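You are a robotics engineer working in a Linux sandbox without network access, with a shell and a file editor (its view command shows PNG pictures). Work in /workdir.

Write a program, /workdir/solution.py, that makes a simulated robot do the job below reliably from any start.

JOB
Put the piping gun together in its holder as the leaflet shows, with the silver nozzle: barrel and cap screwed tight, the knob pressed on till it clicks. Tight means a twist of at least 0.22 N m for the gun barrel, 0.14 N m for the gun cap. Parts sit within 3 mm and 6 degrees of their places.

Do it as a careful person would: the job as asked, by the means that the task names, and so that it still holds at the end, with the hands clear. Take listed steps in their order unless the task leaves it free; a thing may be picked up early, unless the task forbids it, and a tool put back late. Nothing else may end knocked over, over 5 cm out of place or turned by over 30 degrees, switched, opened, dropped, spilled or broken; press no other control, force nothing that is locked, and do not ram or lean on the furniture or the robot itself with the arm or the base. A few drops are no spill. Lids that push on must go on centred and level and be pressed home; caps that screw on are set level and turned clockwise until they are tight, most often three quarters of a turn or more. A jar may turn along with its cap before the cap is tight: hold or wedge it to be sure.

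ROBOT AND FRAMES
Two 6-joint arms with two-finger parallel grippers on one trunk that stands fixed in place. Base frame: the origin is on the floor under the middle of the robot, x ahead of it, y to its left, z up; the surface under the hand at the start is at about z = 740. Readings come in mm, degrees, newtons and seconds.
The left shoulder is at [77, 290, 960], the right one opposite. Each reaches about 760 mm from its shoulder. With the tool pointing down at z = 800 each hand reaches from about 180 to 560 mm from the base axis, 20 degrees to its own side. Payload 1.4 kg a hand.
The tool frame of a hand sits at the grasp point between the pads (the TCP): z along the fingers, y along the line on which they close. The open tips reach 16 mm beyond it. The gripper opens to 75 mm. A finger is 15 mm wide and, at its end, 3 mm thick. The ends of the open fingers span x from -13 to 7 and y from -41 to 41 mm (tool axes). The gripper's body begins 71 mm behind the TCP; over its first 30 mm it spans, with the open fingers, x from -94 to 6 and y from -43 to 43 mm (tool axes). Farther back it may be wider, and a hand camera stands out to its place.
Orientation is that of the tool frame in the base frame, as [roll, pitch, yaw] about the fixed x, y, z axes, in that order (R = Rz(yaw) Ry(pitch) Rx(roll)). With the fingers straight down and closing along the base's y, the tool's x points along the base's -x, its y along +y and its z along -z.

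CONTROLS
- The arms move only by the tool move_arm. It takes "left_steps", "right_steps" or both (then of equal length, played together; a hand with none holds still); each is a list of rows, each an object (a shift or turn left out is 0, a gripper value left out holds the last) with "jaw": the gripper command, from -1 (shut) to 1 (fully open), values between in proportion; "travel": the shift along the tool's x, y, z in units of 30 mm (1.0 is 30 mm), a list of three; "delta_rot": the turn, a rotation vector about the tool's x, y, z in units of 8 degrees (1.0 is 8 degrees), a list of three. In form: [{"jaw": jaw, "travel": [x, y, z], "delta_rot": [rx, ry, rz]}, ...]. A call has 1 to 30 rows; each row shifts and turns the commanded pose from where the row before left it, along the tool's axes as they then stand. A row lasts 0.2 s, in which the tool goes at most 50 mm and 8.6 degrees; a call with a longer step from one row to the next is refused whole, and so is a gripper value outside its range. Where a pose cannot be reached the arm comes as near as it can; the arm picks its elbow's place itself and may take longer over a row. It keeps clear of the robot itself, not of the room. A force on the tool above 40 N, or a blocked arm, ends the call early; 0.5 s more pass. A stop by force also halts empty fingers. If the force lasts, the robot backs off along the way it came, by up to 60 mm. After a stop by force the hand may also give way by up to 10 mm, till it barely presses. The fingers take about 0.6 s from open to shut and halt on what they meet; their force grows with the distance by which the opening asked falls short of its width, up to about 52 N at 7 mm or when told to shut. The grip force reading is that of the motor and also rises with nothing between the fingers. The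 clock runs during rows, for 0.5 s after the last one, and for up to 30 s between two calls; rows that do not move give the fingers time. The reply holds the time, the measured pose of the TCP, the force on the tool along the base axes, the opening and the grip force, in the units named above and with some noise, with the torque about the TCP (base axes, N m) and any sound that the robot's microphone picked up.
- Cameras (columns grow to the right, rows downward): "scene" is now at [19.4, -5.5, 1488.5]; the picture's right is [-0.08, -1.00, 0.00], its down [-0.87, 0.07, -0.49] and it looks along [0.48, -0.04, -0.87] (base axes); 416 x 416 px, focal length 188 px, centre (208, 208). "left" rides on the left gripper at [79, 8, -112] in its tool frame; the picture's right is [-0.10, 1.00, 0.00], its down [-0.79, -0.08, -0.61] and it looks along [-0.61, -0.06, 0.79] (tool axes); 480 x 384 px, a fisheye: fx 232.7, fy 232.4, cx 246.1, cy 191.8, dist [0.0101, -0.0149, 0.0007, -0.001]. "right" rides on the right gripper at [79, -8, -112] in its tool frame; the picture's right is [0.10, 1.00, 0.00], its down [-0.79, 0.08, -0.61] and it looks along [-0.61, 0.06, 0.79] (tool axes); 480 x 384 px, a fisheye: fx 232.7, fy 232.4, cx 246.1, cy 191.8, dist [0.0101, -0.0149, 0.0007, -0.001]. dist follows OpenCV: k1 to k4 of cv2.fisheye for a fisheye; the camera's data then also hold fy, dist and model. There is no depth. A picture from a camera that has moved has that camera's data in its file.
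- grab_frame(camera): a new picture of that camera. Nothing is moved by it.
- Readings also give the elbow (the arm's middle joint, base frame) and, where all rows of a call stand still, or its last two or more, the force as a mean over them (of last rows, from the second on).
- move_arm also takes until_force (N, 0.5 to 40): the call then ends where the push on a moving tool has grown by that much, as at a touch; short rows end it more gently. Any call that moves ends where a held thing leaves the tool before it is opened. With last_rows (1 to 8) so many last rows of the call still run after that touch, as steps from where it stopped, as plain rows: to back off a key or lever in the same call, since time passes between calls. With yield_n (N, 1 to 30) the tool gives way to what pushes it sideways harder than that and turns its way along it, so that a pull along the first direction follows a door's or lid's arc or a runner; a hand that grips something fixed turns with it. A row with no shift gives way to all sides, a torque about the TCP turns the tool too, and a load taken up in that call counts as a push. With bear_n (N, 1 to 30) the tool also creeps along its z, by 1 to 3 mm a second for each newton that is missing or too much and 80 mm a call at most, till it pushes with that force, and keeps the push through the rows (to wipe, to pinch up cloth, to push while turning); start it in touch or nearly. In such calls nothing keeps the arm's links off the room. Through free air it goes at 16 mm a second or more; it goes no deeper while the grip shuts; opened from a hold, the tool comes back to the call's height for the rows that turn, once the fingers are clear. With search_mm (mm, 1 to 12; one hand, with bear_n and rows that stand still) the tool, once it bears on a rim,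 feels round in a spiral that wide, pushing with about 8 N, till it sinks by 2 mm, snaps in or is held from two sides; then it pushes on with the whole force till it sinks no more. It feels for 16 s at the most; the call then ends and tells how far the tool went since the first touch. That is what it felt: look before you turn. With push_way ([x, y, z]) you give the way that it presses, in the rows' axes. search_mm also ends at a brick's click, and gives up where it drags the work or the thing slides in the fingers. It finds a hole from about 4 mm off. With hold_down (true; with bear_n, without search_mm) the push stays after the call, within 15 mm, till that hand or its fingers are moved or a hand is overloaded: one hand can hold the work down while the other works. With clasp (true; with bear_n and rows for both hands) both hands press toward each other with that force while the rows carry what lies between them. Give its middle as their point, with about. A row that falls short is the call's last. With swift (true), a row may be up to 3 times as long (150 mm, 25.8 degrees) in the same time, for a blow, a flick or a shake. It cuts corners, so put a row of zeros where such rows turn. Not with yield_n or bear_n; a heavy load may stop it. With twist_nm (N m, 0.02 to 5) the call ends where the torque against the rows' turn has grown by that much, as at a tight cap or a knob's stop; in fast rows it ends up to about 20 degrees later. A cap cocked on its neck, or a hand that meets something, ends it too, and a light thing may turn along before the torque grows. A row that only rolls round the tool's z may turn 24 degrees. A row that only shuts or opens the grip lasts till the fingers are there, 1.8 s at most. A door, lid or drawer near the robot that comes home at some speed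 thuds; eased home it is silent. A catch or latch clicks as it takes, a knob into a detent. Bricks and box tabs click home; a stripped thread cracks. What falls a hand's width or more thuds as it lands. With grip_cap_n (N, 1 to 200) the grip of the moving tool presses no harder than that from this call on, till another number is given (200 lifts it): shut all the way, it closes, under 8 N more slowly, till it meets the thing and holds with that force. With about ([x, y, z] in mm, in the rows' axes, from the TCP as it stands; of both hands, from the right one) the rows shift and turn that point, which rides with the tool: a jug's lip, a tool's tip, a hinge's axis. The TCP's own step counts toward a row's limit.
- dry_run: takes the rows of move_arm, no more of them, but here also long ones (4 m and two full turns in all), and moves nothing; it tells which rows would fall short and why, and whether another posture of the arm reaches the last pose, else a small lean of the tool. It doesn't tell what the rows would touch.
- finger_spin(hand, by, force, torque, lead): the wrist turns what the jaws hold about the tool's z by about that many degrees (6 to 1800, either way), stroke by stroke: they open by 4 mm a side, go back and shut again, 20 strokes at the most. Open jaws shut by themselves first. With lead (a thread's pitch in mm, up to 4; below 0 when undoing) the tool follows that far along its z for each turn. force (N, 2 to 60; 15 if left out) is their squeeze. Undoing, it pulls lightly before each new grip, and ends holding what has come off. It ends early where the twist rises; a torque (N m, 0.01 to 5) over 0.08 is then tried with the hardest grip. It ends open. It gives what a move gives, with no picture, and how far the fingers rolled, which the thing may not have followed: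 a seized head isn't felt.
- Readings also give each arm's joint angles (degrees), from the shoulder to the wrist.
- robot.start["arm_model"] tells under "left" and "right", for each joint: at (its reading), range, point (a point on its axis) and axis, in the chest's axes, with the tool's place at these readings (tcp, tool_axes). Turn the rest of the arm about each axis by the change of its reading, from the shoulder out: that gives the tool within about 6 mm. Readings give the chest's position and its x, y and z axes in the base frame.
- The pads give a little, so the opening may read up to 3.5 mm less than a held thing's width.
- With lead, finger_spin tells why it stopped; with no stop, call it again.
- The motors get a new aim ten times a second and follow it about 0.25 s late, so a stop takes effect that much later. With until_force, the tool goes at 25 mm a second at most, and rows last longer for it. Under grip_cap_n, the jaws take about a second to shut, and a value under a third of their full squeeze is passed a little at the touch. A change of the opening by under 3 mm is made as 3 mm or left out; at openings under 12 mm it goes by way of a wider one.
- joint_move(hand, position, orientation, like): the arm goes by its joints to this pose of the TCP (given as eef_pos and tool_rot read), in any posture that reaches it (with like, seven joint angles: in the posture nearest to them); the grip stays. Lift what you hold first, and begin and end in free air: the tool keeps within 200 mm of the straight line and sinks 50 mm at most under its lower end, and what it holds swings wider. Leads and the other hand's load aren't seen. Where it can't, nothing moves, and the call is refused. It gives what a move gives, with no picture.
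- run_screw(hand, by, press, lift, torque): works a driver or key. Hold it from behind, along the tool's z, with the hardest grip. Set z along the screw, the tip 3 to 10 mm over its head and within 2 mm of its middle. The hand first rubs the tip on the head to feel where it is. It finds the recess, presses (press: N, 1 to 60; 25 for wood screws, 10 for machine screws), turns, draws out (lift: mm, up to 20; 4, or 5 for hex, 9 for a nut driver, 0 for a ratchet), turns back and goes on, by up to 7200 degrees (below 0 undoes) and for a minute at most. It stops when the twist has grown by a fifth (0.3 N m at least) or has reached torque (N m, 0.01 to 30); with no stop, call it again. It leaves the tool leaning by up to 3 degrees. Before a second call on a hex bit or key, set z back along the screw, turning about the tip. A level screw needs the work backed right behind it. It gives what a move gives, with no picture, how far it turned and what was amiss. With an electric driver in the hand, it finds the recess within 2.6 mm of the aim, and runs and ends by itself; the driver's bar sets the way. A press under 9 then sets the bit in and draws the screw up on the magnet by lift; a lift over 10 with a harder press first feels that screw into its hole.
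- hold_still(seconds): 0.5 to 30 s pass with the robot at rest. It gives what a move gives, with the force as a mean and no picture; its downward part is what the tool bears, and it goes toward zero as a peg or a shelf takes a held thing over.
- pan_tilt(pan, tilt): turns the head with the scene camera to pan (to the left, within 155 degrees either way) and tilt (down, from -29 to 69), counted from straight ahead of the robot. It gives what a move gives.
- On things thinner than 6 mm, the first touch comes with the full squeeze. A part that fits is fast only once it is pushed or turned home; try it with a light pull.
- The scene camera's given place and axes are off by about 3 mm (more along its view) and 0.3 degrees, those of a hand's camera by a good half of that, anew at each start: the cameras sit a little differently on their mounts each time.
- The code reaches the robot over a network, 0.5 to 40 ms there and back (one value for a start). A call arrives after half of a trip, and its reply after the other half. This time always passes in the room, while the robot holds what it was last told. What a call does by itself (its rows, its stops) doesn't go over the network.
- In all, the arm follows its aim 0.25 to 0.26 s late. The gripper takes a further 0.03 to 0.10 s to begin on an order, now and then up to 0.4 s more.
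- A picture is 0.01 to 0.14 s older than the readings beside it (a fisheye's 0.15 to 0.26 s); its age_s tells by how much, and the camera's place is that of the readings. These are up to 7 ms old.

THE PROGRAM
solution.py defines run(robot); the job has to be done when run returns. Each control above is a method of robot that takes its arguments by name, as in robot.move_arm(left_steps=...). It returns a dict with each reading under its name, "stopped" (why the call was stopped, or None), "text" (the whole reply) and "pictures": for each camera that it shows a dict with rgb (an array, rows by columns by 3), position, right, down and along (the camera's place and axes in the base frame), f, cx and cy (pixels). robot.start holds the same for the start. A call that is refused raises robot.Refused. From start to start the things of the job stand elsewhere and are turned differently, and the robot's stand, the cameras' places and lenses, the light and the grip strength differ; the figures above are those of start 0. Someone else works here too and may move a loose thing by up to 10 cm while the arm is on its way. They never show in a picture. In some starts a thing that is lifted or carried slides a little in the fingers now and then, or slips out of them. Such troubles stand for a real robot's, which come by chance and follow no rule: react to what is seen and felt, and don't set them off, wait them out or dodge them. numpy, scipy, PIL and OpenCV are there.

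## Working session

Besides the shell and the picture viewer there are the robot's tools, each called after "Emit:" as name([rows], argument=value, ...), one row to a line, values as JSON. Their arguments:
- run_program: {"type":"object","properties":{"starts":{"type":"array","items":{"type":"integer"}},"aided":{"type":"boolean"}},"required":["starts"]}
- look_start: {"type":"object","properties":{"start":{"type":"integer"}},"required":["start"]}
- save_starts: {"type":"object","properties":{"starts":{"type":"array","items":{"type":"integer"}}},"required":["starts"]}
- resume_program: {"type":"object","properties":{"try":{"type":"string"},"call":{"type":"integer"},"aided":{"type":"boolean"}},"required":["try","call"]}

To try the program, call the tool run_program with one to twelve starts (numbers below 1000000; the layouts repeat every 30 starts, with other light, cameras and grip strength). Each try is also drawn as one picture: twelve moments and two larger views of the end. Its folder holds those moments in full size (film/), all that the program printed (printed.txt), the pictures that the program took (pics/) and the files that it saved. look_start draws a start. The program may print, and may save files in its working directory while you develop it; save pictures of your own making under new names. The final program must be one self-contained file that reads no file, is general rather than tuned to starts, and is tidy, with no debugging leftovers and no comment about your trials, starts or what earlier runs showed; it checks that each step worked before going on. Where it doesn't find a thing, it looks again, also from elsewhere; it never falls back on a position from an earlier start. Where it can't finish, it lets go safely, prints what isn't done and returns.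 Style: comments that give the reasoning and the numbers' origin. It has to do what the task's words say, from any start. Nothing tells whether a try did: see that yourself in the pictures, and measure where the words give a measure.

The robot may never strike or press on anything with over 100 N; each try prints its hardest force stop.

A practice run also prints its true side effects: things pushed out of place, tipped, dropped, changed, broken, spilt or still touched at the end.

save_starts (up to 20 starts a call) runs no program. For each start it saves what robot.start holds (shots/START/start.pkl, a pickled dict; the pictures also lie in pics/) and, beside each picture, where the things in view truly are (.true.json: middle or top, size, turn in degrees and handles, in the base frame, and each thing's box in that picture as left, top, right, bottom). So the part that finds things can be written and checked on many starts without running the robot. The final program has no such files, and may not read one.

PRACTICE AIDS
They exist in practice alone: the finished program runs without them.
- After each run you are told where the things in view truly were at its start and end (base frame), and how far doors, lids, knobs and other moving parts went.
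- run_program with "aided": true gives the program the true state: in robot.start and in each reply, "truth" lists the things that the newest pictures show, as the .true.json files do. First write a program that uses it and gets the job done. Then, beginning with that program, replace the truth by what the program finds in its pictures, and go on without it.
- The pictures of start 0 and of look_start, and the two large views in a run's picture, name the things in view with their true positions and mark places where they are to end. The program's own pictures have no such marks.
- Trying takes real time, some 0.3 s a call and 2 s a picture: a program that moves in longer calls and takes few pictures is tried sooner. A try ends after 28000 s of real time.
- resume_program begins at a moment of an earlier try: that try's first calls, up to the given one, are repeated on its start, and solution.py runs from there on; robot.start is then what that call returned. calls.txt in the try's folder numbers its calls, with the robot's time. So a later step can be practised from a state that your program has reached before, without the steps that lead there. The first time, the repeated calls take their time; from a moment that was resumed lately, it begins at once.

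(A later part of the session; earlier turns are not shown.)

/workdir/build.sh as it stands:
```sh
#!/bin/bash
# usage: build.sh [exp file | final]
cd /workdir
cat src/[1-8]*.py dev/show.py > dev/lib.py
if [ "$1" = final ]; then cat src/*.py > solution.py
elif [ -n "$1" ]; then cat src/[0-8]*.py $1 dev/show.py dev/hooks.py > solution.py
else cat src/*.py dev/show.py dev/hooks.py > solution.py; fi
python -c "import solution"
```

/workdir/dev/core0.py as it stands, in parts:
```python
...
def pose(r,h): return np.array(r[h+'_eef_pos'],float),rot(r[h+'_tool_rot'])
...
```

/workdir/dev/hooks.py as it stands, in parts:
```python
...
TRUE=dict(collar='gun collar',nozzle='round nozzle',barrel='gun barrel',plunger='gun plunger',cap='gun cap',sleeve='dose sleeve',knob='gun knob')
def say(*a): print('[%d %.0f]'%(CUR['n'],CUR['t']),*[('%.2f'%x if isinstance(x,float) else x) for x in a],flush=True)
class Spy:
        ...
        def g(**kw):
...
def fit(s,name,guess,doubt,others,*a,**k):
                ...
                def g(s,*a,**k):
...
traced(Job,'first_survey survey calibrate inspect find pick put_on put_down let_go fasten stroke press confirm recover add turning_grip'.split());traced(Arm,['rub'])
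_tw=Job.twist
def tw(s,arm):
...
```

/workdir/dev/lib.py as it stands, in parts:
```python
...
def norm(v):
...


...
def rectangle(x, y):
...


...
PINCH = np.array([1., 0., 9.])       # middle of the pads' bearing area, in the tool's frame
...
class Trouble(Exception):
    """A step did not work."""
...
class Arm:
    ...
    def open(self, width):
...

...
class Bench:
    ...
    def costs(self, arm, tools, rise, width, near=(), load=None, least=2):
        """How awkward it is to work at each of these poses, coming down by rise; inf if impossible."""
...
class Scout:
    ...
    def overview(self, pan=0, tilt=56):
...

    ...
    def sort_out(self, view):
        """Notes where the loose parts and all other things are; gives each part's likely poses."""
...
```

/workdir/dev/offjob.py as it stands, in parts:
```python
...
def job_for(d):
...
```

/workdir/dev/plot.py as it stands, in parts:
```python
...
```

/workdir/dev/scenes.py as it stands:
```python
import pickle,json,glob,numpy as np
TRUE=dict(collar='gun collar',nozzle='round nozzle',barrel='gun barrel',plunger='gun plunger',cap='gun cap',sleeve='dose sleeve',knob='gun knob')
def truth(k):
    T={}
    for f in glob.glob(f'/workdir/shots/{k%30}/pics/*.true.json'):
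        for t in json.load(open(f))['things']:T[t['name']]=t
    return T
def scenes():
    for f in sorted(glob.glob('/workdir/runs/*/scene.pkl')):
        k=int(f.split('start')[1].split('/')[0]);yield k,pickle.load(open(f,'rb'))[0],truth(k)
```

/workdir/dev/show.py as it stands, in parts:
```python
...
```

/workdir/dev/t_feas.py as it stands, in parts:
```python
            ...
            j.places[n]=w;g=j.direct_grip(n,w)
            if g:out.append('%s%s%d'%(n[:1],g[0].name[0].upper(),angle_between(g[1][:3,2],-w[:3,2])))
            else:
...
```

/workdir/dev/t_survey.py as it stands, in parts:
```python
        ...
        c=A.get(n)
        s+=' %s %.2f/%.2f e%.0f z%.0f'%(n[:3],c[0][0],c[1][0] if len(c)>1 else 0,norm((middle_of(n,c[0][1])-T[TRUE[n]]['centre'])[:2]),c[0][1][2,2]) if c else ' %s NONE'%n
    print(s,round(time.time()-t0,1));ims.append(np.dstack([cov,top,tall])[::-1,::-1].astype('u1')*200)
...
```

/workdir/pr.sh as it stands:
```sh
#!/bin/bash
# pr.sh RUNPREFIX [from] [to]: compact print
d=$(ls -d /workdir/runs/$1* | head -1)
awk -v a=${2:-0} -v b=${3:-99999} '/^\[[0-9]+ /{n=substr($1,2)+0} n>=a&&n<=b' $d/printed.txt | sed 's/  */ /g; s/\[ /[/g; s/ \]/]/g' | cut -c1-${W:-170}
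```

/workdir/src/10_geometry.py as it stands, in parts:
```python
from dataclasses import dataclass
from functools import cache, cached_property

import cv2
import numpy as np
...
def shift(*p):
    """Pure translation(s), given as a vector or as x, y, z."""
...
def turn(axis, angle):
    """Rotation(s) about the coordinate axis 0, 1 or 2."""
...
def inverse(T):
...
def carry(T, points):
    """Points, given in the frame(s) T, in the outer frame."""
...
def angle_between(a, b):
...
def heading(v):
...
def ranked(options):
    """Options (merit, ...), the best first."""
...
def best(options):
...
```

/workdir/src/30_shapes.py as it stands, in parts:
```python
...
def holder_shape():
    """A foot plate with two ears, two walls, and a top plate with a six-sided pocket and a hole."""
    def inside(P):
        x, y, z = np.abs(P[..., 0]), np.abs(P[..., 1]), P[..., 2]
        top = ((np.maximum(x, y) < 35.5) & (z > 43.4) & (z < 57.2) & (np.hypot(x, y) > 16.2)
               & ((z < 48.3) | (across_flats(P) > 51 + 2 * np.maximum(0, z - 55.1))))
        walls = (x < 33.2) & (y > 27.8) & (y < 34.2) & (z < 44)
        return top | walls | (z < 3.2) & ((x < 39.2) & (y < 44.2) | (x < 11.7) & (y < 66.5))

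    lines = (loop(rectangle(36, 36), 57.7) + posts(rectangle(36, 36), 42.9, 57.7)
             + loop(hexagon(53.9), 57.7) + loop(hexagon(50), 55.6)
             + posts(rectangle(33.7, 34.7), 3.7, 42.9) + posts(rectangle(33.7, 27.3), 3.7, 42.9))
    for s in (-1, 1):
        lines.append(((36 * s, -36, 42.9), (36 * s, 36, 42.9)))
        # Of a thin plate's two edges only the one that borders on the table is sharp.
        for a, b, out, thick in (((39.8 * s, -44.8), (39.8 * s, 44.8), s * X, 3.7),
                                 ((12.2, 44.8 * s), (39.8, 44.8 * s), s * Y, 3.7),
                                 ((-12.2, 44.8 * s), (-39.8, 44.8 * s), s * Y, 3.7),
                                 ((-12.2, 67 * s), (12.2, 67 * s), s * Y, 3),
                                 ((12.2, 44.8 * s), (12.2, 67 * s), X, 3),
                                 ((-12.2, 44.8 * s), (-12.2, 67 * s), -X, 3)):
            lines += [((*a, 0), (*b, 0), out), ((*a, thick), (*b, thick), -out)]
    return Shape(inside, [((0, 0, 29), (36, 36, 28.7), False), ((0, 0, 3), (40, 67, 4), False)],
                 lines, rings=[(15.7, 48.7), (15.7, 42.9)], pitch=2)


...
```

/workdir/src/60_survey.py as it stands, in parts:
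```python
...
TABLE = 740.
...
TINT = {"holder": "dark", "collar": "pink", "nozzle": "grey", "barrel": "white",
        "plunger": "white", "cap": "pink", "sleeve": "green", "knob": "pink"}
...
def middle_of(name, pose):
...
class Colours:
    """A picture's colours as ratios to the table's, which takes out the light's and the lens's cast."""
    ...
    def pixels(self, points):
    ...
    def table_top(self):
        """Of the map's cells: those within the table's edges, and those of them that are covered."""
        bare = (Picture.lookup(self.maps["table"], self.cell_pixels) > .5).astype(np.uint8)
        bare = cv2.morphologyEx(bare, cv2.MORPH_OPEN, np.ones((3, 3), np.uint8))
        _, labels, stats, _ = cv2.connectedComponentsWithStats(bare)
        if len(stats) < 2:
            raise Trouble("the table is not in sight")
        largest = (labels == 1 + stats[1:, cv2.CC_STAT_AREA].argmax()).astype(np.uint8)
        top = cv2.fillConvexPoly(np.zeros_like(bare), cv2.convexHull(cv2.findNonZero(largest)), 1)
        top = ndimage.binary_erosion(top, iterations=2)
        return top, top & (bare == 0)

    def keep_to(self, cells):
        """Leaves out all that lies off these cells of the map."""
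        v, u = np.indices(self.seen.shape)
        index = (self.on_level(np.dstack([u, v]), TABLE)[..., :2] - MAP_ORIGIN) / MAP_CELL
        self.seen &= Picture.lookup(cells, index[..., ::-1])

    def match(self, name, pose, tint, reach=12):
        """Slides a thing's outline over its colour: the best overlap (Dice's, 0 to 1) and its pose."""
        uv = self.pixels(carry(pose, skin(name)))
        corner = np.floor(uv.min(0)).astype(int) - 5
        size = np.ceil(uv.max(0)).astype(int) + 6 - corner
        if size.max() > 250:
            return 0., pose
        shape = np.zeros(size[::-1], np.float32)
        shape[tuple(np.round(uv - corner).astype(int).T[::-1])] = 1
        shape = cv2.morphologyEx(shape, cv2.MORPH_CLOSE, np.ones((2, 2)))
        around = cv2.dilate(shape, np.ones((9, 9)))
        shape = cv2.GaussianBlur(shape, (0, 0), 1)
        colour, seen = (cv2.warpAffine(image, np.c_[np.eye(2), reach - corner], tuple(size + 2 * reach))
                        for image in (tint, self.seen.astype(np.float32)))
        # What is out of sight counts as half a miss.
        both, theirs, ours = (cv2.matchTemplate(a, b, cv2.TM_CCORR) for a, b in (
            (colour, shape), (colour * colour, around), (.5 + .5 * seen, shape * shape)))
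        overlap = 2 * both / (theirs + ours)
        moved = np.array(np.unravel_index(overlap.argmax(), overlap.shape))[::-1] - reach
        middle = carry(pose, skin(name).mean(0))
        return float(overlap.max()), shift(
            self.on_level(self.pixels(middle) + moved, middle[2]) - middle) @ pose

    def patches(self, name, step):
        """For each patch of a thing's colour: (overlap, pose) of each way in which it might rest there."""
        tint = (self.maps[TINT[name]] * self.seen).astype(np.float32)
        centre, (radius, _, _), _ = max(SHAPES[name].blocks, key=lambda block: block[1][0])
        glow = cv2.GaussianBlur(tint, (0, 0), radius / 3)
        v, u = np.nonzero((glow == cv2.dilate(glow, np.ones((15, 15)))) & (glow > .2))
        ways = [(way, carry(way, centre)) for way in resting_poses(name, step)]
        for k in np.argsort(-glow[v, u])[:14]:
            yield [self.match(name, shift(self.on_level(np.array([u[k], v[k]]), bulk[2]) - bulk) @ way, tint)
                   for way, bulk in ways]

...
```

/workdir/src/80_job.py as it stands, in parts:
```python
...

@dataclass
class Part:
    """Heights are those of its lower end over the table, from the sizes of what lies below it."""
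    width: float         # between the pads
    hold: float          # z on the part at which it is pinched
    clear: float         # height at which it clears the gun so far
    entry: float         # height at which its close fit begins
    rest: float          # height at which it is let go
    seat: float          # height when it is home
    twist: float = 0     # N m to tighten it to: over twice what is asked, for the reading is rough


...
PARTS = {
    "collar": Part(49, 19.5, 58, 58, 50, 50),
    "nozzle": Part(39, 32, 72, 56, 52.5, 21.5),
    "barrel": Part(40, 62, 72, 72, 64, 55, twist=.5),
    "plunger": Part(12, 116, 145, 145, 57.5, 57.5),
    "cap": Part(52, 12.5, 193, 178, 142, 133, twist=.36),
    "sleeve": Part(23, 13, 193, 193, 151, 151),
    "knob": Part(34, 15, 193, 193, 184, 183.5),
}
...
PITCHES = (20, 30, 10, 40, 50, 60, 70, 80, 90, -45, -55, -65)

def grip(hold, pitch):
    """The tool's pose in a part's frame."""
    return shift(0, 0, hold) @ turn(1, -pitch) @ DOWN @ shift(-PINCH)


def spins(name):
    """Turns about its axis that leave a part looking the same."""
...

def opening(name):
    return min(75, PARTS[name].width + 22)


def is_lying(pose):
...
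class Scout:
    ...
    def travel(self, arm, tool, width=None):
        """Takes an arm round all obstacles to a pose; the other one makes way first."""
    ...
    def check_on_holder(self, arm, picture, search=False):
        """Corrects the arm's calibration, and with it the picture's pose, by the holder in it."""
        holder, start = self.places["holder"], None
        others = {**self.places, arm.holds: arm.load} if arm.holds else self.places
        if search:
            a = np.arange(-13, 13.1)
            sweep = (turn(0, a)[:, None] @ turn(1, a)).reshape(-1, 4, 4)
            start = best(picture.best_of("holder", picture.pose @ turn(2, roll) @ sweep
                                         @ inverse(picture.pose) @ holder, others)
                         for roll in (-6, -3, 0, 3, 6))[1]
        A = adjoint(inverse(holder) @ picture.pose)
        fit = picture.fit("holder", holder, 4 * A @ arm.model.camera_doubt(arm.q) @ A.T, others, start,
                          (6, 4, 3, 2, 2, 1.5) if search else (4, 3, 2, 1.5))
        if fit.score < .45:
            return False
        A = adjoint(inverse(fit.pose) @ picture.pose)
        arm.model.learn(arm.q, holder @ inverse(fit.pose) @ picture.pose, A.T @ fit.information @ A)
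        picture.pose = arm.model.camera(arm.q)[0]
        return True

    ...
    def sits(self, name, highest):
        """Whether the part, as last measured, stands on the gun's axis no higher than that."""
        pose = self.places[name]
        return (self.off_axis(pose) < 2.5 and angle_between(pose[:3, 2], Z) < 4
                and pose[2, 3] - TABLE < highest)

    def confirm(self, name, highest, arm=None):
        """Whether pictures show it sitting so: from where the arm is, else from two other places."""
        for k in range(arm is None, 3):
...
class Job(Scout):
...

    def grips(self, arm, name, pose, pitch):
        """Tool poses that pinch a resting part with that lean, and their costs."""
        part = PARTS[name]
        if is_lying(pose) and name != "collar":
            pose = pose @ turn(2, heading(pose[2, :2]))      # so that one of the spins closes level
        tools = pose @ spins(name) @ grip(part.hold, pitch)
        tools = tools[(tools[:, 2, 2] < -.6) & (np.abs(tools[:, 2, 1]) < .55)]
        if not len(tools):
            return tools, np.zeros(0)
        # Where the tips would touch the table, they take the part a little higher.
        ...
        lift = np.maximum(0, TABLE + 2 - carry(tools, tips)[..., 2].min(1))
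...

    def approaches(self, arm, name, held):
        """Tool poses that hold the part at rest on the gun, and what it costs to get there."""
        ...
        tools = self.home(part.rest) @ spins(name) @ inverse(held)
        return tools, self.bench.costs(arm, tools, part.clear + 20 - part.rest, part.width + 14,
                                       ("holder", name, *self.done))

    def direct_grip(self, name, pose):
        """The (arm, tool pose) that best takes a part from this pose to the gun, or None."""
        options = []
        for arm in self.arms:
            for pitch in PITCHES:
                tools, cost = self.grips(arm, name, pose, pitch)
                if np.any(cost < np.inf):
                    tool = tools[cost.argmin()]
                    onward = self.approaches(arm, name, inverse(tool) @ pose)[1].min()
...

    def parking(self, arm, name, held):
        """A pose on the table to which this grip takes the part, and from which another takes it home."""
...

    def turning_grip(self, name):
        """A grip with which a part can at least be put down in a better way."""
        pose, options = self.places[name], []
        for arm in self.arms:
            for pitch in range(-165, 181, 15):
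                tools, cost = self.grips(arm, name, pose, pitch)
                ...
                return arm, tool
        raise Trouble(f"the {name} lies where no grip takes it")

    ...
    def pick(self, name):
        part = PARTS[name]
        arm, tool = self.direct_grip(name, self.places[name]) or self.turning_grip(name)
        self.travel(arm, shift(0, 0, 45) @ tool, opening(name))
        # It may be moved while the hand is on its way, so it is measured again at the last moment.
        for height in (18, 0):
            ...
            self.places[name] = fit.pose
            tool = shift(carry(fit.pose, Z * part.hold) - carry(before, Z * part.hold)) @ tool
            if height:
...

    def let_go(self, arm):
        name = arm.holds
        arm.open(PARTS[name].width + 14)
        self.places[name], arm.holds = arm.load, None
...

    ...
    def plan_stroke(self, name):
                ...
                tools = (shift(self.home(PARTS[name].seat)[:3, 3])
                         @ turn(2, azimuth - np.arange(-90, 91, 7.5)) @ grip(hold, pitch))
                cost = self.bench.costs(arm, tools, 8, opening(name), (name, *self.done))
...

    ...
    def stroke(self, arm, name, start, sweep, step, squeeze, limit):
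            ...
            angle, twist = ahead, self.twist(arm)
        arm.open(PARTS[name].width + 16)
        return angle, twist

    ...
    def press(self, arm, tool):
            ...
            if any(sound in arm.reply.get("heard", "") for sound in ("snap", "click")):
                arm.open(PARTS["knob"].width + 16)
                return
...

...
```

```bash
cd /workdir && python - <<'E'
p='src/60_survey.py';s=open(p).read()
s=s.replace('''        top = cv2.fillConvexPoly(np.zeros_like(bare), cv2.convexHull(cv2.findNonZero(largest)), 1)
''','''        corners = np.round(cv2.boxPoints(cv2.minAreaRect(cv2.findNonZero(largest)))).astype(np.int32)
        top = cv2.fillConvexPoly(np.zeros_like(bare), corners, 1)
''')
s=s.replace('''    def match(self, name, pose, tint, reach=12):
        """Slides a thing's outline over its colour: the best overlap (Dice's, 0 to 1) and its pose."""
''','''    def tint(self, name):
        return (self.maps[TINT[name]] * self.seen).astype(np.float32)

    def match(self, name, pose, tint, reach=12):
        """Slides a thing's outline over its colour: the best overlap (Dice's, 0 to 1) and its pose."""
''')
s=s.replace('''        tint = (self.maps[TINT[name]] * self.seen).astype(np.float32)
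        centre,''','''        tint = self.tint(name)
        centre,''')
open(p,'w').write(s)
p='src/30_shapes.py';s=open(p).read()
s=s.replace('''[((0, 0, 29), (36, 36, 28.7), False), ((0, 0, 3), (40, 67, 4), False)],
                 lines,''','''[((0, 0, 29), (36, 36, 28.7), False), ((0, 0, 2), (40, 45, 2), False),
                          ((0, 0, 3), (12, 67, 4), False)],
                 lines,''')
open(p,'w').write(s)
p='src/80_job.py';s=open(p).read()
s=s.replace("    hold: float          # z on the part at which it is pinched\n","    holds: tuple         # z on the part at which it may be pinched, the best first\n")
for a,b in (("Part(49, 19.5,","Part(49, (19.5,),"),("Part(39, 32,","Part(39, (32,),"),("Part(40, 62,","Part(40, (62, 76, 45),"),("Part(12, 116,","Part(12, (116,),"),("Part(52, 12.5,","Part(52, (12.5,),"),("Part(23, 13,","Part(23, (13,),"),("Part(34, 15,","Part(34, (15,),")):
    assert a in s;s=s.replace(a,b)
s=s.replace('''def opening(name):
    return min(75, PARTS[name].width + 22)
''','''def opening(name, gap=11):
    return min(75, PARTS[name].width + 2 * gap)
''')
s=s.replace('''def grip(hold, pitch):''','''@dataclass
class Grip:
    arm: Arm
    tool: np.ndarray
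    width: float         # to which the fingers open for it


def grip(hold, pitch):''')
a=s.index('    def grips(self');b=s.index('    def approaches(')
s=s[:a]+'''    def grips(self, name, pose, pitches):
        """(Cost, grip) of the best way to pinch a resting part, for each arm, lean and hold."""
        spun = pose
        if is_lying(pose) and name != "collar":
            spun = pose @ turn(2, heading(pose[2, :2]))      # so that one of the spins closes level
        for arm, pitch, (rank, hold) in product(self.arms, pitches, enumerate(PARTS[name].holds)):
            tools = spun @ spins(name) @ grip(hold, pitch)
            tools = tools[(tools[:, 2, 2] < -.6) & (np.abs(tools[:, 2, 1]) < .55)]
            options = [(-np.inf, None)]
            for gap, penalty in ((11, 0), (5, 2.5)) if len(tools) else ():     # the narrow one in a tight spot
                # Where the tips would touch the table, they take the part a little higher.
                width = opening(name, gap)
                tips = [(x, y, 16) for x in (-2, 7) for y in (-width / 2 - 3, width / 2 + 3)]
                lift = np.maximum(0, TABLE + 2 - carry(tools, tips)[..., 2].min(1))
                raised = shift(np.outer(lift, Z)) @ tools
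                cost = self.bench.costs(arm, raised, 45, width, (name, "table"))
                cost += np.where(lift < 5, 3 * np.abs(tools[:, 2, 1]) + lift / 3, np.inf)
                options.append((-cost.min() - penalty - rank, Grip(arm, raised[cost.argmin()], width)))
            merit, found = best(options)
            if merit > -np.inf:
                yield -merit + abs(pitch - 20) / 35, found

'''+s[b:]
a=s.index('    def direct_grip(self');b=s.index('    def parking(')
s=s[:a]+'''    def direct_grip(self, name, pose):
        """The grip that best takes a part from this pose to the gun, or None."""
        merit, found = best([(-np.inf, None)] + [
            (-cost - self.approaches(grip.arm, name, inverse(grip.tool) @ pose)[1].min(), grip)
            for cost, grip in self.grips(name, pose, PITCHES)])
        return found

'''+s[b:]
a=s.index('        pose, options = self.places[name], []\n        for arm in self.arms:\n            for pitch in range(-165');b=s.index('        raise Trouble(f"the {name} lies where no grip')
s=s[:a]+'''        pose = self.places[name]
        options = ranked((-cost, grip) for cost, grip in self.grips(name, pose, range(-165, 181, 15)))
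        for _, grip in options[:12]:
            if self.parking(grip.arm, name, inverse(grip.tool) @ pose) is not None:
                return grip
'''+s[b:]
s=s.replace('''        arm, tool = self.direct_grip(name, self.places[name]) or self.turning_grip(name)
        self.travel(arm, shift(0, 0, 45) @ tool, opening(name))
''','''        grip = self.direct_grip(name, self.places[name]) or self.turning_grip(name)
        arm, tool = grip.arm, grip.tool
        hold = Z * carry(inverse(self.places[name]) @ tool, PINCH)
        self.travel(arm, shift(0, 0, 45) @ tool, grip.width)
''')
s=s.replace("Z * part.hold","hold")
s=s.replace('def grip(hold, pitch):','def pinch(hold, pitch):').replace('@ grip(hold, pitch)','@ pinch(hold, pitch)')
s=s.replace("arm.open(PARTS[name].width + 14)","arm.open(opening(name, 7))").replace("part.width + 14,","opening(name, 7),").replace("arm.open(PARTS[name].width + 16)","arm.open(opening(name, 8))").replace('arm.open(PARTS["knob"].width + 16)','arm.open(opening("knob", 8))')
s=s.replace('''        if fit.score < .45:
            return False
        if name == "barrel":''','''        if fit.score < .45 or view.match(name, fit.pose, view.tint(name), reach=1)[0] < .25:
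            return False
        if name == "barrel":''')
open(p,'w').write(s)
p='src/10_geometry.py';s=open(p).read()
s=s.replace("from functools import cache, cached_property\n","from functools import cache, cached_property\nfrom itertools import product\n")
open(p,'w').write(s)
p='dev/t_feas.py';s=open(p).read()
s=s.replace("g[0].name[0].upper(),angle_between(g[1][:3,2],-w[:3,2])))","g.arm.name[0].upper(),angle_between(g.tool[:3,2],-w[:3,2]))+('n' if g.width<opening(n) else ''))")
open(p,'w').write(s)
p='dev/hooks.py';s=open(p).read()
s=s.replace("_tw=Job.twist","""_match=Colours.match
def match(s,name,pose,tint,reach=12):
    r=_match(s,name,pose,tint,reach)
    if reach==1:say('  overlap',name,r[0])
    return r
Colours.match=match
_tw=Job.twist""")
open(p,'w').write(s)
E
./build.sh; rm -f /tmp/jobs.pkl; cd dev && time python t_feas.py | cut -c1-90
```

```text
0 cL20 nL40 bL70 bL50 pR30 cR20 sR20 kR20
1 cR40 ERR nozzle 398 0.4 noz-NONE[206. 216.] bR90 bR55 pR30 cR20 sL20 kL20
2 cL20 nL20 bL70 bL50 pR40 cL30 sR30 kR30
3 cL20 nL20 bL70 bL80 pR30 cR20 sR40 kL20
4 cL20 nL20 bR80 bL60 pL40 cR30 sL30 kR30
5 cL20 nL20 bL80 bL60 pL40 cR20 sR20 kL30
6 cL10 nL30 bL70n bR45 pR30 cR20 sR30 kL20
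7 cR50 nR20 bR80 bR60n pR40 cR20 sR20 kR30
8 cR20 nR20 bR45 bL80 pR20 cR20 sR20 kR20
9 cL20 nL20 bL50 bL70 pL40 cR30 sL20 kL20
10 cR20 nR20 bL70 bL80 pR30 cL30 sR30 kR20
11 cL20 nL20 bR50 bL60 pR30 cR30 sR20 kR20
12 cL20 nL20 bR80 bL80 pR30 cL20 sL20 kR30
13 cR20 nR20 bL55 bR65n pR30 cR20 sR20 kR20
14 cL20 nL20 bar-TURN bL70 pR40 cL20 sL20 kL20
15 cL20 nL20 bR80 bL80 pR30 cR20 sR30 kL30
16 cL20 nL20 ERR barrel 19 -1.0 bar-TURN bL20 pL50 cL30 sR40 kL20
17 cR20 nR20 bL45 bar-TURN pR30 cL30 sR30 kR30
18 cR30 nL20 bL80 bL70 pL40 cL20 sR30 kL20
19 cL20 nL20 bR60 bR80 pR30 cL30 sR20 kR20
20 cR20 nR20 bR60 bR60 pR40 cR20 sR20 kR40
21 cL30 nR20 bL55 bR55 pR30 cR20 sR30 kR20
22 cL20 nL20 bR80 bR80 pR30 cR20 sR20 kR20
23 cL20 nL20 bR55 bL60 pR20 cR20 sR20 kR20
24 cL20 nL20 bR50 bR60 pL30 cL20 sL20 kL40
25 cR20 ERR nozzle 462 0.4 noz-NONE[ 198. -337.] bL80 bL45 pR30 cR20 sR30 kno-TURN
26 cL40 nL20 bL50 bR70 pR30 cR20 sR20 kR20
27 cL20 nR20 bL45 bR60 pR30 cR20 sR20 kR20
28 cR20 ERR nozzle 282 0.4 noz-NONE[ 151. -266.] bL60 bR45 pR20 cR20 sR20 kR20
29 cL45 nL20 bL50 bL70 pL20 cL20 sL40 kL30
real	1m30.321s
user	1m29.533s
sys	0m1.023s
```

```bash
cd /workdir && python - <<'E'
p='src/60_survey.py';s=open(p).read()
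a=s.index('        largest = (labels');b=s.index('    def keep_to(')
s=s[:a]+'''        cells = cv2.findNonZero((labels == 1 + stats[1:, cv2.CC_STAT_AREA].argmax()).astype(np.uint8))
        # What hides a corner of the table lies outside the hull, but within the rectangle.
        hull, box = (ndimage.binary_erosion(cv2.fillConvexPoly(np.zeros_like(bare), corners, 1), iterations=2)
                     for corners in (cv2.convexHull(cells), np.int32(cv2.boxPoints(cv2.minAreaRect(cells)))))
        return hull, box & (bare == 0)

'''+s[b:]
open(p,'w').write(s)
E
./build.sh; cd dev; cat > t_sv2.py <<'E'
from offjob import *
from plot import grid as G
ims=[]
for k,d,T in scenes():
    j=job_for(d);v=j.overview();F=j.sort_out(v);s=''
    for n in PARTS:
        t=T.get(TRUE[n]);c=F.get(n,[])
        if t is None:continue
        good=[x for x in c if norm((middle_of(n,x[1])-t['centre'])[:2])<25];bad=[x[0] for x in c if norm((middle_of(n,x[1])-t['centre'])[:2])>=25]
        g=good[0][0] if good else 0
        if g<.55 or g-max(bad+[0])<.12 or (good[0][1][2,2]>.9)==(n=='barrel'):
            s+=' %s %.2f/%.2f'%(n,g,max(bad+[0]))
            uv=v.picture.pixels(np.array(t['centre'],float)).astype(int);im=cv2.resize(d['rgb'][uv[1]-20:uv[1]+20,uv[0]-20:uv[0]+20,::-1],(200,200),interpolation=cv2.INTER_CUBIC);cv2.putText(im,'%d %s'%(k,n),(2,14),0,.5,(0,255,255));ims.append(im)
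    if s:print(k,s)
G(ims[:24],6)
E
python t_sv2.py
```

```text
39  nozzle 0.86/0.75
58  nozzle 0.65/0.56
```

```bash
cd /workdir && python - <<'E'
p='dev/hooks.py';s=open(p).read()
s=s.replace("def say(*a): print('[%d %.0f]'%(CUR['n'],CUR['t']),*[('%.2f'%x if isinstance(x,float) else x) for x in a],flush=True)",
"""import builtins
def say(*a):
    with open('dbg.txt','a') as f:builtins.print('[%d %.0f]'%(CUR['n'],CUR['t']),*[('%.2f'%x if isinstance(x,float) else x) for x in a],file=f)
def print(*a):
    say('PRINT',*a)
    if 'in place' not in str(a[0]):builtins.print(CUR['n'],*a)""")
open(p,'w').write(s)
E
sed -i 's#\$d/printed.txt#$(ls $d/dbg.txt $d/printed.txt 2>/dev/null | head -1)#' pr.sh; ./build.sh
```

```text
(no output)
```

Emit:
run_program(starts=[1,3,4,5,6,7,8,9,10,11,13,14], aided=true)

```text
start 1: the program ran to its end; ended at 313 s after 144 calls; force stops 0; side effects: none; picture: runs/025_start1/film.png
truly, at the start (base frame, mm): gun collar middle [217.0, 272.0, 752.0], turned 170.0 degrees; round nozzle middle [509.0, -23.0, 757.0], turned 4.0 degrees; gun plunger middle [281.0, -94.0, 807.0], turned -115.0 degrees; dose sleeve middle [270.0, -40.0, 751.0], turned 147.0 degrees; gun barrel middle [463.0, -159.0, 760.0], turned 36.0 degrees; gun cap middle [344.0, -234.0, 749.0], turned 108.0 degrees; gun knob middle [289.0, 146.0, 752.0], turned -38.0 degrees; star nozzle middle [375.0, 204.0, 762.0], turned -90.0 degrees; nozzle block middle [375.0, 240.0, 750.0], turned -90.0 degrees; leaflet middle [697.0, 108.0, 873.0], turned -90.0 degrees
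truly, at the end (base frame, mm): gun collar middle [217.0, 272.0, 752.0], turned 170.0 degrees; round nozzle middle [509.0, -23.0, 757.0], turned 4.0 degrees; gun plunger middle [281.0, -94.0, 807.0], turned -115.0 degrees; dose sleeve middle [270.0, -40.0, 751.0], turned 147.0 degrees; gun barrel middle [463.0, -159.0, 760.0], turned 36.0 degrees; gun cap middle [344.0, -234.0, 749.0], turned 108.0 degrees; gun knob middle [289.0, 146.0, 752.0], turned -38.0 degrees; mill crank middle [290.0, 540.0, 749.0], turned 0.0 degrees; thumb nut middle [280.0, 625.0, 748.0], turned -90.0 degrees; long shaft roller middle [403.0, 582.0, 770.0], turned 16.0 degrees; thumb nut middle [280.0, 685.0, 748.0], turned -90.0 degrees; roller rest middle [445.0, 605.0, 747.0], turned -90.0 degrees; short shaft roller middle [487.0, 605.0, 770.0], turned 1.0 degrees; nozzle block middle [375.0, 240.0, 750.0], turned -90.0 degrees; star nozzle middle [375.0, 204.0, 762.0], turned -90.0 degrees
44 Trouble: left hand out of reach, approached as far as the arm can.
54 Trouble: left hand out of reach, approached as far as the arm can.
66 Trouble: left hand out of reach, approached as far as the arm can.
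76 Trouble: left hand out of reach, approached as far as the arm can.
86 Trouble: left hand out of reach, approached as far as the arm can.
99 Trouble: left hand out of reach, approached as far as the arm can.
109 Trouble: left hand out of reach, approached as far as the arm can.
119 Trouble: left hand out of reach, approached as far as the arm can.
129 Trouble: left hand out of reach, approached as far as the arm can.
142 Trouble: left hand out of reach, approached as far as the arm can.
142 Stopped: the collar could not be fitted.
144 Not done: collar, nozzle, barrel, plunger, cap, sleeve, knob.

start 3: the program ran to its end; ended at 995 s after 763 calls; force stops 0; side effects: none; picture: runs/025_start3/film.png
truly, at the start (base frame, mm): gun collar middle [290.0, 327.0, 752.0], turned -89.0 degrees; round nozzle middle [257.0, -19.0, 757.0], turned -74.0 degrees; gun plunger middle [463.0, -245.0, 807.0], turned 172.0 degrees; dose sleeve middle [222.0, -93.0, 751.0], turned 59.0 degrees; gun barrel middle [529.0, 104.0, 760.0], turned 63.0 degrees; gun cap middle [402.0, -129.0, 749.0], turned -121.0 degrees; gun knob middle [281.0, 187.0, 752.0], turned 20.0 degrees; star nozzle middle [375.0, 204.0, 762.0], turned -90.0 degrees; nozzle block middle [375.0, 240.0, 750.0], turned -90.0 degrees; mill crank middle [290.0, 540.0, 749.0], turned 0.0 degrees; long shaft roller middle [403.0, 582.0, 770.0], turned 16.0 degrees
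truly, at the end (base frame, mm): gun collar middle [385.0, 49.0, 802.0], turned -90.0 degrees; dose sleeve middle [385.0, 50.0, 902.0], turned -35.0 degrees; gun barrel middle [385.0, 49.0, 840.0], turned 141.0 degrees; gun cap middle [385.0, 49.0, 882.0], turned -92.0 degrees; gun knob middle [384.0, 49.0, 935.0], turned 39.0 degrees; mill crank middle [290.0, 540.0, 749.0], turned 0.0 degrees; thumb nut middle [280.0, 625.0, 748.0], turned -90.0 degrees; long shaft roller middle [403.0, 582.0, 770.0], turned 16.0 degrees; thumb nut middle [280.0, 685.0, 748.0], turned -90.0 degrees; roller rest middle [445.0, 605.0, 747.0], turned -90.0 degrees; short shaft roller middle [487.0, 605.0, 770.0], turned 1.0 degrees; nozzle block middle [375.0, 240.0, 750.0], turned -90.0 degrees; star nozzle middle [375.0, 204.0, 762.0], turned -90.0 degrees
583 Trouble: the sleeve does not sit on the gun.
645 Trouble: the sleeve does not sit on the gun.
702 Trouble: the knob is no longer there.
763 The piping gun is put together.

start 4: the program ran to its end; ended at 837 s after 627 calls; force stops 0; side effects: none; picture: runs/025_start4/film.png
truly, at the start (base frame, mm): gun collar middle [294.0, 83.0, 752.0], turned -58.0 degrees; round nozzle middle [525.0, 166.0, 757.0], turned -180.0 degrees; gun plunger middle [583.0, 40.0, 807.0], turned 57.0 degrees; dose sleeve middle [365.0, 102.0, 751.0], turned -136.0 degrees; gun barrel middle [399.0, -90.0, 760.0], turned -151.0 degrees; gun cap middle [542.0, -197.0, 749.0], turned 71.0 degrees; gun knob middle [311.0, -234.0, 752.0], turned -17.0 degrees; star nozzle middle [425.0, 204.0, 762.0], turned -90.0 degrees; nozzle block middle [425.0, 240.0, 750.0], turned -90.0 degrees
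truly, at the end (base frame, mm): gun collar middle [435.0, 50.0, 802.0], turned -32.0 degrees; dose sleeve middle [435.0, 50.0, 902.0], turned -134.0 degrees; gun barrel middle [435.0, 50.0, 840.0], turned 136.0 degrees; gun cap middle [435.0, 50.0, 882.0], turned 108.0 degrees; gun knob middle [435.0, 50.0, 935.0], turned -17.0 degrees; mill crank middle [340.0, 540.0, 749.0], turned 0.0 degrees; thumb nut middle [330.0, 625.0, 748.0], turned -90.0 degrees; thumb nut middle [330.0, 685.0, 748.0], turned -90.0 degrees; long shaft roller middle [453.0, 582.0, 770.0], turned 16.0 degrees; roller rest middle [495.0, 605.0, 747.0], turned -90.0 degrees; short shaft roller middle [537.0, 605.0, 770.0], turned 1.0 degrees; nozzle block middle [425.0, 240.0, 750.0], turned -90.0 degrees; star nozzle middle [425.0, 204.0, 762.0], turned -90.0 degrees
348 Trouble: the cap is no longer there.
360 Trouble: the cap is no longer there.
627 The piping gun is put together.

start 5: the program ran to its end; ended at 825 s after 616 calls; force stops 0; side effects: none; picture: runs/025_start5/film.png
truly, at the start (base frame, mm): gun collar middle [473.0, 388.0, 752.0], turned 59.0 degrees; round nozzle middle [256.0, 192.0, 757.0], turned -68.0 degrees; gun plunger middle [524.0, 190.0, 807.0], turned -43.0 degrees; dose sleeve middle [507.0, -225.0, 751.0], turned -170.0 degrees; gun barrel middle [418.0, -23.0, 760.0], turned 22.0 degrees; gun cap middle [502.0, -72.0, 749.0], turned -131.0 degrees; gun knob middle [520.0, 109.0, 752.0], turned 130.0 degrees; star nozzle middle [375.0, 204.0, 762.0], turned -90.0 degrees; nozzle block middle [375.0, 240.0, 750.0], turned -90.0 degrees; mill crank middle [290.0, 540.0, 749.0], turned 0.0 degrees; long shaft roller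 middle [403.0, 582.0, 770.0], turned 16.0 degrees; thumb nut middle [280.0, 625.0, 748.0], turned -90.0 degrees
truly, at the end (base frame, mm): gun collar middle [385.0, 50.0, 802.0], turned -32.0 degrees; dose sleeve middle [385.0, 50.0, 902.0], turned -131.0 degrees; gun barrel middle [385.0, 50.0, 840.0], turned 127.0 degrees; gun cap middle [385.0, 50.0, 882.0], turned -114.0 degrees; gun knob middle [384.0, 50.0, 935.0], turned 102.0 degrees; mill crank middle [290.0, 540.0, 749.0], turned 0.0 degrees; thumb nut middle [280.0, 625.0, 748.0], turned -90.0 degrees; long shaft roller middle [403.0, 582.0, 770.0], turned 16.0 degrees; thumb nut middle [280.0, 685.0, 748.0], turned -90.0 degrees; roller rest middle [445.0, 605.0, 747.0], turned -90.0 degrees; short shaft roller middle [487.0, 605.0, 770.0], turned 1.0 degrees; nozzle block middle [375.0, 240.0, 750.0], turned -90.0 degrees; star nozzle middle [375.0, 204.0, 762.0], turned -90.0 degrees
41 Trouble: the collar is no longer there.
616 The piping gun is put together.

start 6: the program ran to its end; ended at 798 s after 611 calls; force stops 0; side effects: none; picture: runs/025_start6/film.png
truly, at the start (base frame, mm): gun collar middle [259.0, 166.0, 752.0], turned -59.0 degrees; round nozzle middle [587.0, 93.0, 757.0], turned 11.0 degrees; gun plunger middle [296.0, -152.0, 807.0], turned 18.0 degrees; dose sleeve middle [408.0, -85.0, 751.0], turned -145.0 degrees; gun barrel middle [565.0, -37.0, 760.0], turned 59.0 degrees; gun cap middle [526.0, -134.0, 749.0], turned 13.0 degrees; gun knob middle [261.0, 25.0, 752.0], turned 96.0 degrees; star nozzle middle [425.0, 154.0, 762.0], turned -90.0 degrees; nozzle block middle [425.0, 190.0, 750.0], turned -90.0 degrees; mill crank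 middle [340.0, 490.0, 749.0], turned 0.0 degrees
truly, at the end (base frame, mm): gun collar middle [435.0, 0.0, 802.0], turned -31.0 degrees; gun plunger middle [434.0, 1.0, 865.0], turned 30.0 degrees; dose sleeve middle [434.0, 1.0, 902.0], turned -154.0 degrees; gun barrel middle [435.0, 0.0, 840.0], turned 147.0 degrees; gun cap middle [435.0, 0.0, 882.0], turned 31.0 degrees; gun knob middle [434.0, 1.0, 935.0], turned 124.0 degrees; thumb nut middle [330.0, 575.0, 748.0], turned -90.0 degrees; mill crank middle [340.0, 490.0, 749.0], turned 0.0 degrees; thumb nut middle [330.0, 635.0, 748.0], turned -90.0 degrees; long shaft roller middle [453.0, 532.0, 770.0], turned 16.0 degrees; roller rest middle [495.0, 555.0, 747.0], turned -90.0 degrees; short shaft roller middle [537.0, 555.0, 770.0], turned 1.0 degrees
43 Trouble: the collar is no longer there.
611 The piping gun is put together.

start 7: the program ran to its end; ended at 447 s after 203 calls; force stops 0; side effects: none; picture: runs/025_start7/film.png
truly, at the start (base frame, mm): gun collar middle [226.0, 4.0, 752.0], turned 164.0 degrees; round nozzle middle [237.0, -82.0, 757.0], turned 139.0 degrees; gun plunger middle [546.0, -50.0, 807.0], turned -179.0 degrees; dose sleeve middle [528.0, -148.0, 751.0], turned 116.0 degrees; gun barrel middle [444.0, -11.0, 760.0], turned 101.0 degrees; gun cap middle [432.0, -192.0, 749.0], turned 106.0 degrees; gun knob middle [562.0, -248.0, 752.0], turned 5.0 degrees; star nozzle middle [375.0, 104.0, 762.0], turned -90.0 degrees; nozzle block middle [375.0, 140.0, 750.0], turned -90.0 degrees; mill crank middle [290.0, 440.0, 749.0], turned 0.0 degrees
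truly, at the end (base frame, mm): gun collar middle [226.0, 4.0, 752.0], turned 164.0 degrees; round nozzle middle [237.0, -82.0, 757.0], turned 139.0 degrees; gun plunger middle [546.0, -50.0, 807.0], turned -179.0 degrees; dose sleeve middle [528.0, -148.0, 751.0], turned 116.0 degrees; gun barrel middle [444.0, -11.0, 760.0], turned 101.0 degrees; gun cap middle [432.0, -192.0, 749.0], turned 106.0 degrees; gun knob middle [562.0, -248.0, 752.0], turned 5.0 degrees; thumb nut middle [280.0, 525.0, 748.0], turned -90.0 degrees; mill crank middle [290.0, 440.0, 749.0], turned 0.0 degrees; thumb nut middle [280.0, 585.0, 748.0], turned -90.0 degrees; long shaft roller middle [403.0, 482.0, 770.0], turned 16.0 degrees; roller rest middle [445.0, 505.0, 747.0], turned -90.0 degrees; short shaft roller middle [487.0, 505.0, 770.0], turned 1.0 degrees; flour drawer middle [315.0, 870.0, 761.0], turned -90.0 degrees
47 Trouble: right hand out of reach, approached as far as the arm can.
66 Trouble: right hand out of reach, approached as far as the arm can.
82 Trouble: right hand out of reach, approached as far as the arm can.
99 Trouble: right hand out of reach, approached as far as the arm can.
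115 Trouble: right hand out of reach, approached as far as the arm can.
132 Trouble: right hand out of reach, approached as far as the arm can.
149 Trouble: right hand out of reach, approached as far as the arm can.
166 Trouble: right hand out of reach, approached as far as the arm can.
182 Trouble: right hand out of reach, approached as far as the arm can.
200 Trouble: right hand out of reach, approached as far as the arm can.
200 Stopped: the collar could not be fitted.
203 Not done: collar, nozzle, barrel, plunger, cap, sleeve, knob.

start 8: the program ran to its end; ended at 847 s after 636 calls; force stops 0; side effects: none; picture: runs/025_start8/film.png
truly, at the start (base frame, mm): gun collar middle [445.0, -259.0, 752.0], turned 130.0 degrees; round nozzle middle [287.0, 34.0, 757.0], turned 157.0 degrees; gun plunger middle [352.0, -321.0, 807.0], turned 87.0 degrees; dose sleeve middle [475.0, -331.0, 751.0], turned -121.0 degrees; gun barrel middle [529.0, -65.0, 760.0], turned -120.0 degrees; gun cap middle [245.0, -160.0, 749.0], turned 40.0 degrees; gun knob middle [364.0, -234.0, 752.0], turned 94.0 degrees; star nozzle middle [375.0, 54.0, 762.0], turned -90.0 degrees; nozzle block middle [375.0, 90.0, 750.0], turned -90.0 degrees
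truly, at the end (base frame, mm): gun collar middle [385.0, -100.0, 802.0], turned -152.0 degrees; round nozzle middle [386.0, -100.0, 778.0], turned 135.0 degrees; gun plunger middle [385.0, -99.0, 865.0], turned 116.0 degrees; dose sleeve middle [385.0, -100.0, 902.0], turned -96.0 degrees; gun barrel middle [385.0, -100.0, 840.0], turned 86.0 degrees; gun cap middle [385.0, -100.0, 882.0], turned 8.0 degrees; gun knob middle [385.0, -99.0, 935.0], turned 124.0 degrees; thumb nut middle [280.0, 535.0, 748.0], turned -90.0 degrees; thumb nut middle [280.0, 475.0, 748.0], turned -90.0 degrees; mill crank middle [290.0, 390.0, 749.0], turned 0.0 degrees; long shaft roller middle [403.0, 432.0, 770.0], turned 16.0 degrees; roller rest middle [445.0, 455.0, 747.0], turned -90.0 degrees; short shaft roller middle [487.0, 455.0, 770.0], turned 1.0 degrees; flour drawer middle [315.0, 820.0, 761.0], turned -90.0 degrees
118 Trouble: the barrel is no longer there.
130 Trouble: the barrel is no longer there.
142 Trouble: the barrel is no longer there.
158 Trouble: stopped in row 4 (right hand): the held thing left the tool; the commanded pose is now the measured one.
369 Trouble: the plunger does not sit on the gun.
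636 The piping gun is put together.

start 9: the program ran to its end; ended at 807 s after 624 calls; force stops 0; side effects: none; picture: runs/025_start9/film.png
truly, at the start (base frame, mm): gun collar middle [326.0, 135.0, 752.0], turned -37.0 degrees; round nozzle middle [478.0, 406.0, 757.0], turned -23.0 degrees; gun plunger middle [591.0, 44.0, 807.0], turned -58.0 degrees; dose sleeve middle [279.0, -107.0, 751.0], turned 172.0 degrees; gun barrel middle [349.0, 249.0, 760.0], turned -102.0 degrees; gun cap middle [519.0, -56.0, 749.0], turned 168.0 degrees; gun knob middle [282.0, -25.0, 752.0], turned -149.0 degrees; star nozzle middle [425.0, 204.0, 762.0], turned -90.0 degrees; nozzle block middle [425.0, 240.0, 750.0], turned -90.0 degrees; mill crank middle [340.0, 540.0, 749.0], turned 0.0 degrees
truly, at the end (base frame, mm): gun collar middle [435.0, 50.0, 802.0], turned -32.0 degrees; dose sleeve middle [435.0, 50.0, 902.0], turned 163.0 degrees; gun barrel middle [435.0, 50.0, 840.0], turned 129.0 degrees; gun cap middle [435.0, 50.0, 882.0], turned -173.0 degrees; gun knob middle [435.0, 50.0, 935.0], turned -127.0 degrees; mill crank middle [340.0, 540.0, 749.0], turned 0.0 degrees; thumb nut middle [330.0, 625.0, 748.0], turned -90.0 degrees; thumb nut middle [330.0, 685.0, 748.0], turned -90.0 degrees; long shaft roller middle [453.0, 582.0, 770.0], turned 16.0 degrees; roller rest middle [495.0, 605.0, 747.0], turned -90.0 degrees; nozzle block middle [425.0, 240.0, 750.0], turned -90.0 degrees; short shaft roller middle [537.0, 605.0, 770.0], turned 1.0 degrees; star nozzle middle [425.0, 204.0, 762.0], turned -90.0 degrees
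624 The piping gun is put together.

start 10: the program ran to its end; ended at 765 s after 571 calls; force stops 1, the hardest at 40 N; side effects: none; picture: runs/025_start10/film.png
truly, at the start (base frame, mm): gun collar middle [302.0, -204.0, 752.0], turned -85.0 degrees; round nozzle middle [264.0, 28.0, 757.0], turned 122.0 degrees; gun plunger middle [350.0, -108.0, 807.0], turned -93.0 degrees; dose sleeve middle [500.0, -108.0, 751.0], turned -106.0 degrees; gun barrel middle [535.0, 138.0, 760.0], turned 64.0 degrees; gun cap middle [593.0, 16.0, 749.0], turned 126.0 degrees; gun knob middle [568.0, -193.0, 752.0], turned 169.0 degrees; mill crank middle [340.0, 440.0, 749.0], turned 0.0 degrees; thumb nut middle [330.0, 525.0, 748.0], turned -90.0 degrees; long shaft roller middle [453.0, 482.0, 770.0], turned 16.0 degrees; thumb nut middle [330.0, 585.0, 748.0], turned -90.0 degrees; roller rest middle [495.0, 505.0, 747.0], turned -90.0 degrees; short shaft roller middle [537.0, 505.0, 770.0], turned 1.0 degrees; star nozzle middle [425.0, 104.0, 762.0], turned -90.0 degrees; nozzle block middle [425.0, 140.0, 750.0], turned -90.0 degrees
truly, at the end (base frame, mm): gun collar middle [435.0, -50.0, 802.0], turned -92.0 degrees; gun plunger middle [434.0, -50.0, 865.0], turned -96.0 degrees; dose sleeve middle [435.0, -50.0, 902.0], turned -67.0 degrees; gun barrel middle [435.0, -50.0, 840.0], turned 127.0 degrees; gun cap middle [435.0, -50.0, 882.0], turned 114.0 degrees; gun knob middle [434.0, -50.0, 935.0], turned -161.0 degrees; thumb nut middle [330.0, 525.0, 748.0], turned -90.0 degrees; thumb nut middle [330.0, 585.0, 748.0], turned -90.0 degrees; mill crank middle [340.0, 440.0, 749.0], turned 0.0 degrees; long shaft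 roller middle [453.0, 482.0, 770.0], turned 16.0 degrees; roller rest middle [495.0, 505.0, 747.0], turned -90.0 degrees; short shaft roller middle [537.0, 505.0, 770.0], turned 1.0 degrees
327 Trouble: stopped in row 3 (right hand): the force on the tool passed its limit at 40 N (the readings are from after the stop); the commanded pose is now the measured one.
571 The piping gun is put together.

start 11: the program ran to its end; ended at 800 s after 610 calls; force stops 0; side effects: none; picture: runs/025_start11/film.png
truly, at the start (base frame, mm): gun collar middle [331.0, 44.0, 752.0], turned 161.0 degrees; round nozzle middle [515.0, 210.0, 757.0], turned 72.0 degrees; gun plunger middle [310.0, -246.0, 807.0], turned 75.0 degrees; dose sleeve middle [469.0, -241.0, 751.0], turned 70.0 degrees; gun barrel middle [552.0, -47.0, 760.0], turned 85.0 degrees; gun cap middle [620.0, -240.0, 749.0], turned 33.0 degrees; gun knob middle [308.0, -80.0, 752.0], turned 116.0 degrees; star nozzle middle [425.0, 154.0, 762.0], turned -90.0 degrees; nozzle block middle [425.0, 190.0, 750.0], turned -90.0 degrees
truly, at the end (base frame, mm): gun collar middle [435.0, 0.0, 802.0], turned 148.0 degrees; gun plunger middle [434.0, 0.0, 865.0], turned 94.0 degrees; dose sleeve middle [434.0, 0.0, 902.0], turned 108.0 degrees; gun barrel middle [435.0, 0.0, 840.0], turned 113.0 degrees; gun cap middle [435.0, 0.0, 882.0], turned 60.0 degrees; gun knob middle [434.0, 0.0, 935.0], turned 105.0 degrees; mill crank middle [340.0, 490.0, 749.0], turned 0.0 degrees; thumb nut middle [330.0, 575.0, 748.0], turned -90.0 degrees; thumb nut middle [330.0, 635.0, 748.0], turned -90.0 degrees; long shaft roller middle [453.0, 532.0, 770.0], turned 16.0 degrees; roller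 rest middle [495.0, 555.0, 747.0], turned -90.0 degrees; short shaft roller middle [537.0, 555.0, 770.0], turned 1.0 degrees; nozzle block middle [425.0, 190.0, 750.0], turned -90.0 degrees
114 Trouble: the barrel is no longer there.
337 Trouble: the cap is no longer there.
610 The piping gun is put together.

start 13: the program ran to its end; ended at 757 s after 603 calls; force stops 0; side effects: none; picture: runs/025_start13/film.png
truly, at the start (base frame, mm): gun collar middle [344.0, 32.0, 752.0], turned -52.0 degrees; round nozzle middle [398.0, -136.0, 757.0], turned 73.0 degrees; gun plunger middle [562.0, -162.0, 807.0], turned 94.0 degrees; dose sleeve middle [357.0, -320.0, 751.0], turned -156.0 degrees; gun barrel middle [606.0, -42.0, 760.0], turned 115.0 degrees; gun cap middle [361.0, -225.0, 749.0], turned -83.0 degrees; gun knob middle [514.0, -367.0, 752.0], turned -158.0 degrees; star nozzle middle [475.0, 54.0, 762.0], turned -90.0 degrees; nozzle block middle [475.0, 90.0, 750.0], turned -90.0 degrees; mill crank middle [390.0, 390.0, 749.0], turned 0.0 degrees
truly, at the end (base frame, mm): gun collar middle [485.0, -101.0, 802.0], turned -90.0 degrees; round nozzle middle [484.0, -101.0, 778.0], turned 75.0 degrees; gun plunger middle [484.0, -101.0, 865.0], turned 102.0 degrees; gun barrel middle [485.0, -101.0, 840.0], turned -126.0 degrees; gun cap middle [485.0, -101.0, 882.0], turned -63.0 degrees; gun knob middle [484.0, -101.0, 935.0], turned -116.0 degrees; thumb nut middle [380.0, 535.0, 748.0], turned -90.0 degrees; thumb nut middle [380.0, 475.0, 748.0], turned -90.0 degrees; mill crank middle [390.0, 390.0, 749.0], turned 0.0 degrees; long shaft roller middle [503.0, 432.0, 770.0], turned 16.0 degrees; roller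 rest middle [545.0, 455.0, 747.0], turned -90.0 degrees; short shaft roller middle [587.0, 455.0, 770.0], turned 1.0 degrees; flour drawer middle [415.0, 820.0, 761.0], turned -90.0 degrees
603 The piping gun is put together.

start 14: the program ran to its end; ended at 427 s after 245 calls; force stops 0; side effects: none; picture: runs/025_start14/film.png
truly, at the start (base frame, mm): gun collar middle [530.0, 132.0, 752.0], turned 42.0 degrees; round nozzle middle [282.0, 131.0, 757.0], turned -57.0 degrees; gun plunger middle [435.0, -183.0, 807.0], turned 116.0 degrees; dose sleeve middle [386.0, -16.0, 751.0], turned 99.0 degrees; gun barrel middle [260.0, 242.0, 760.0], turned 146.0 degrees; gun cap middle [518.0, 6.0, 749.0], turned 82.0 degrees; gun knob middle [310.0, -145.0, 752.0], turned -140.0 degrees; star nozzle middle [425.0, 254.0, 762.0], turned -90.0 degrees; nozzle block middle [425.0, 290.0, 750.0], turned -90.0 degrees
truly, at the end (base frame, mm): gun collar middle [435.0, 100.0, 802.0], turned 30.0 degrees; round nozzle middle [267.0, 53.0, 752.0], turned -29.0 degrees; gun plunger middle [435.0, -183.0, 807.0], turned 116.0 degrees; gun barrel middle [260.0, 242.0, 760.0], turned 146.0 degrees; gun cap middle [518.0, 6.0, 749.0], turned 82.0 degrees; gun knob middle [310.0, -145.0, 752.0], turned -140.0 degrees; mill crank middle [340.0, 590.0, 749.0], turned 0.0 degrees; thumb nut middle [330.0, 675.0, 748.0], turned -90.0 degrees; long shaft roller middle [453.0, 632.0, 770.0], turned 16.0 degrees; thumb nut middle [330.0, 735.0, 748.0], turned -90.0 degrees; nozzle block middle [425.0, 290.0, 750.0], turned -90.0 degrees; star nozzle middle [425.0, 254.0, 762.0], turned -90.0 degrees; roller rest middle [495.0, 655.0, 747.0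], turned -90.0 degrees; short shaft roller middle [537.0, 655.0, 770.0], turned 1.0 degrees
79 Trouble: the nozzle is no longer there.
  return _methods._mean(a, axis=axis, dtype=dtype,
  ret = um.true_divide(
113 Trouble: the nozzle lies where no grip takes it.
130 Trouble: the nozzle lies where no grip takes it.
146 Trouble: the nozzle lies where no grip takes it.
162 Trouble: the nozzle lies where no grip takes it.
178 Trouble: the nozzle lies where no grip takes it.
194 Trouble: the nozzle lies where no grip takes it.
211 Trouble: the nozzle lies where no grip takes it.
227 Trouble: the nozzle lies where no grip takes it.
244 Trouble: the nozzle lies where no grip takes it.
244 Stopped: the nozzle could not be fitted.
245 Not done: nozzle, barrel, plunger, cap, sleeve, knob.
```

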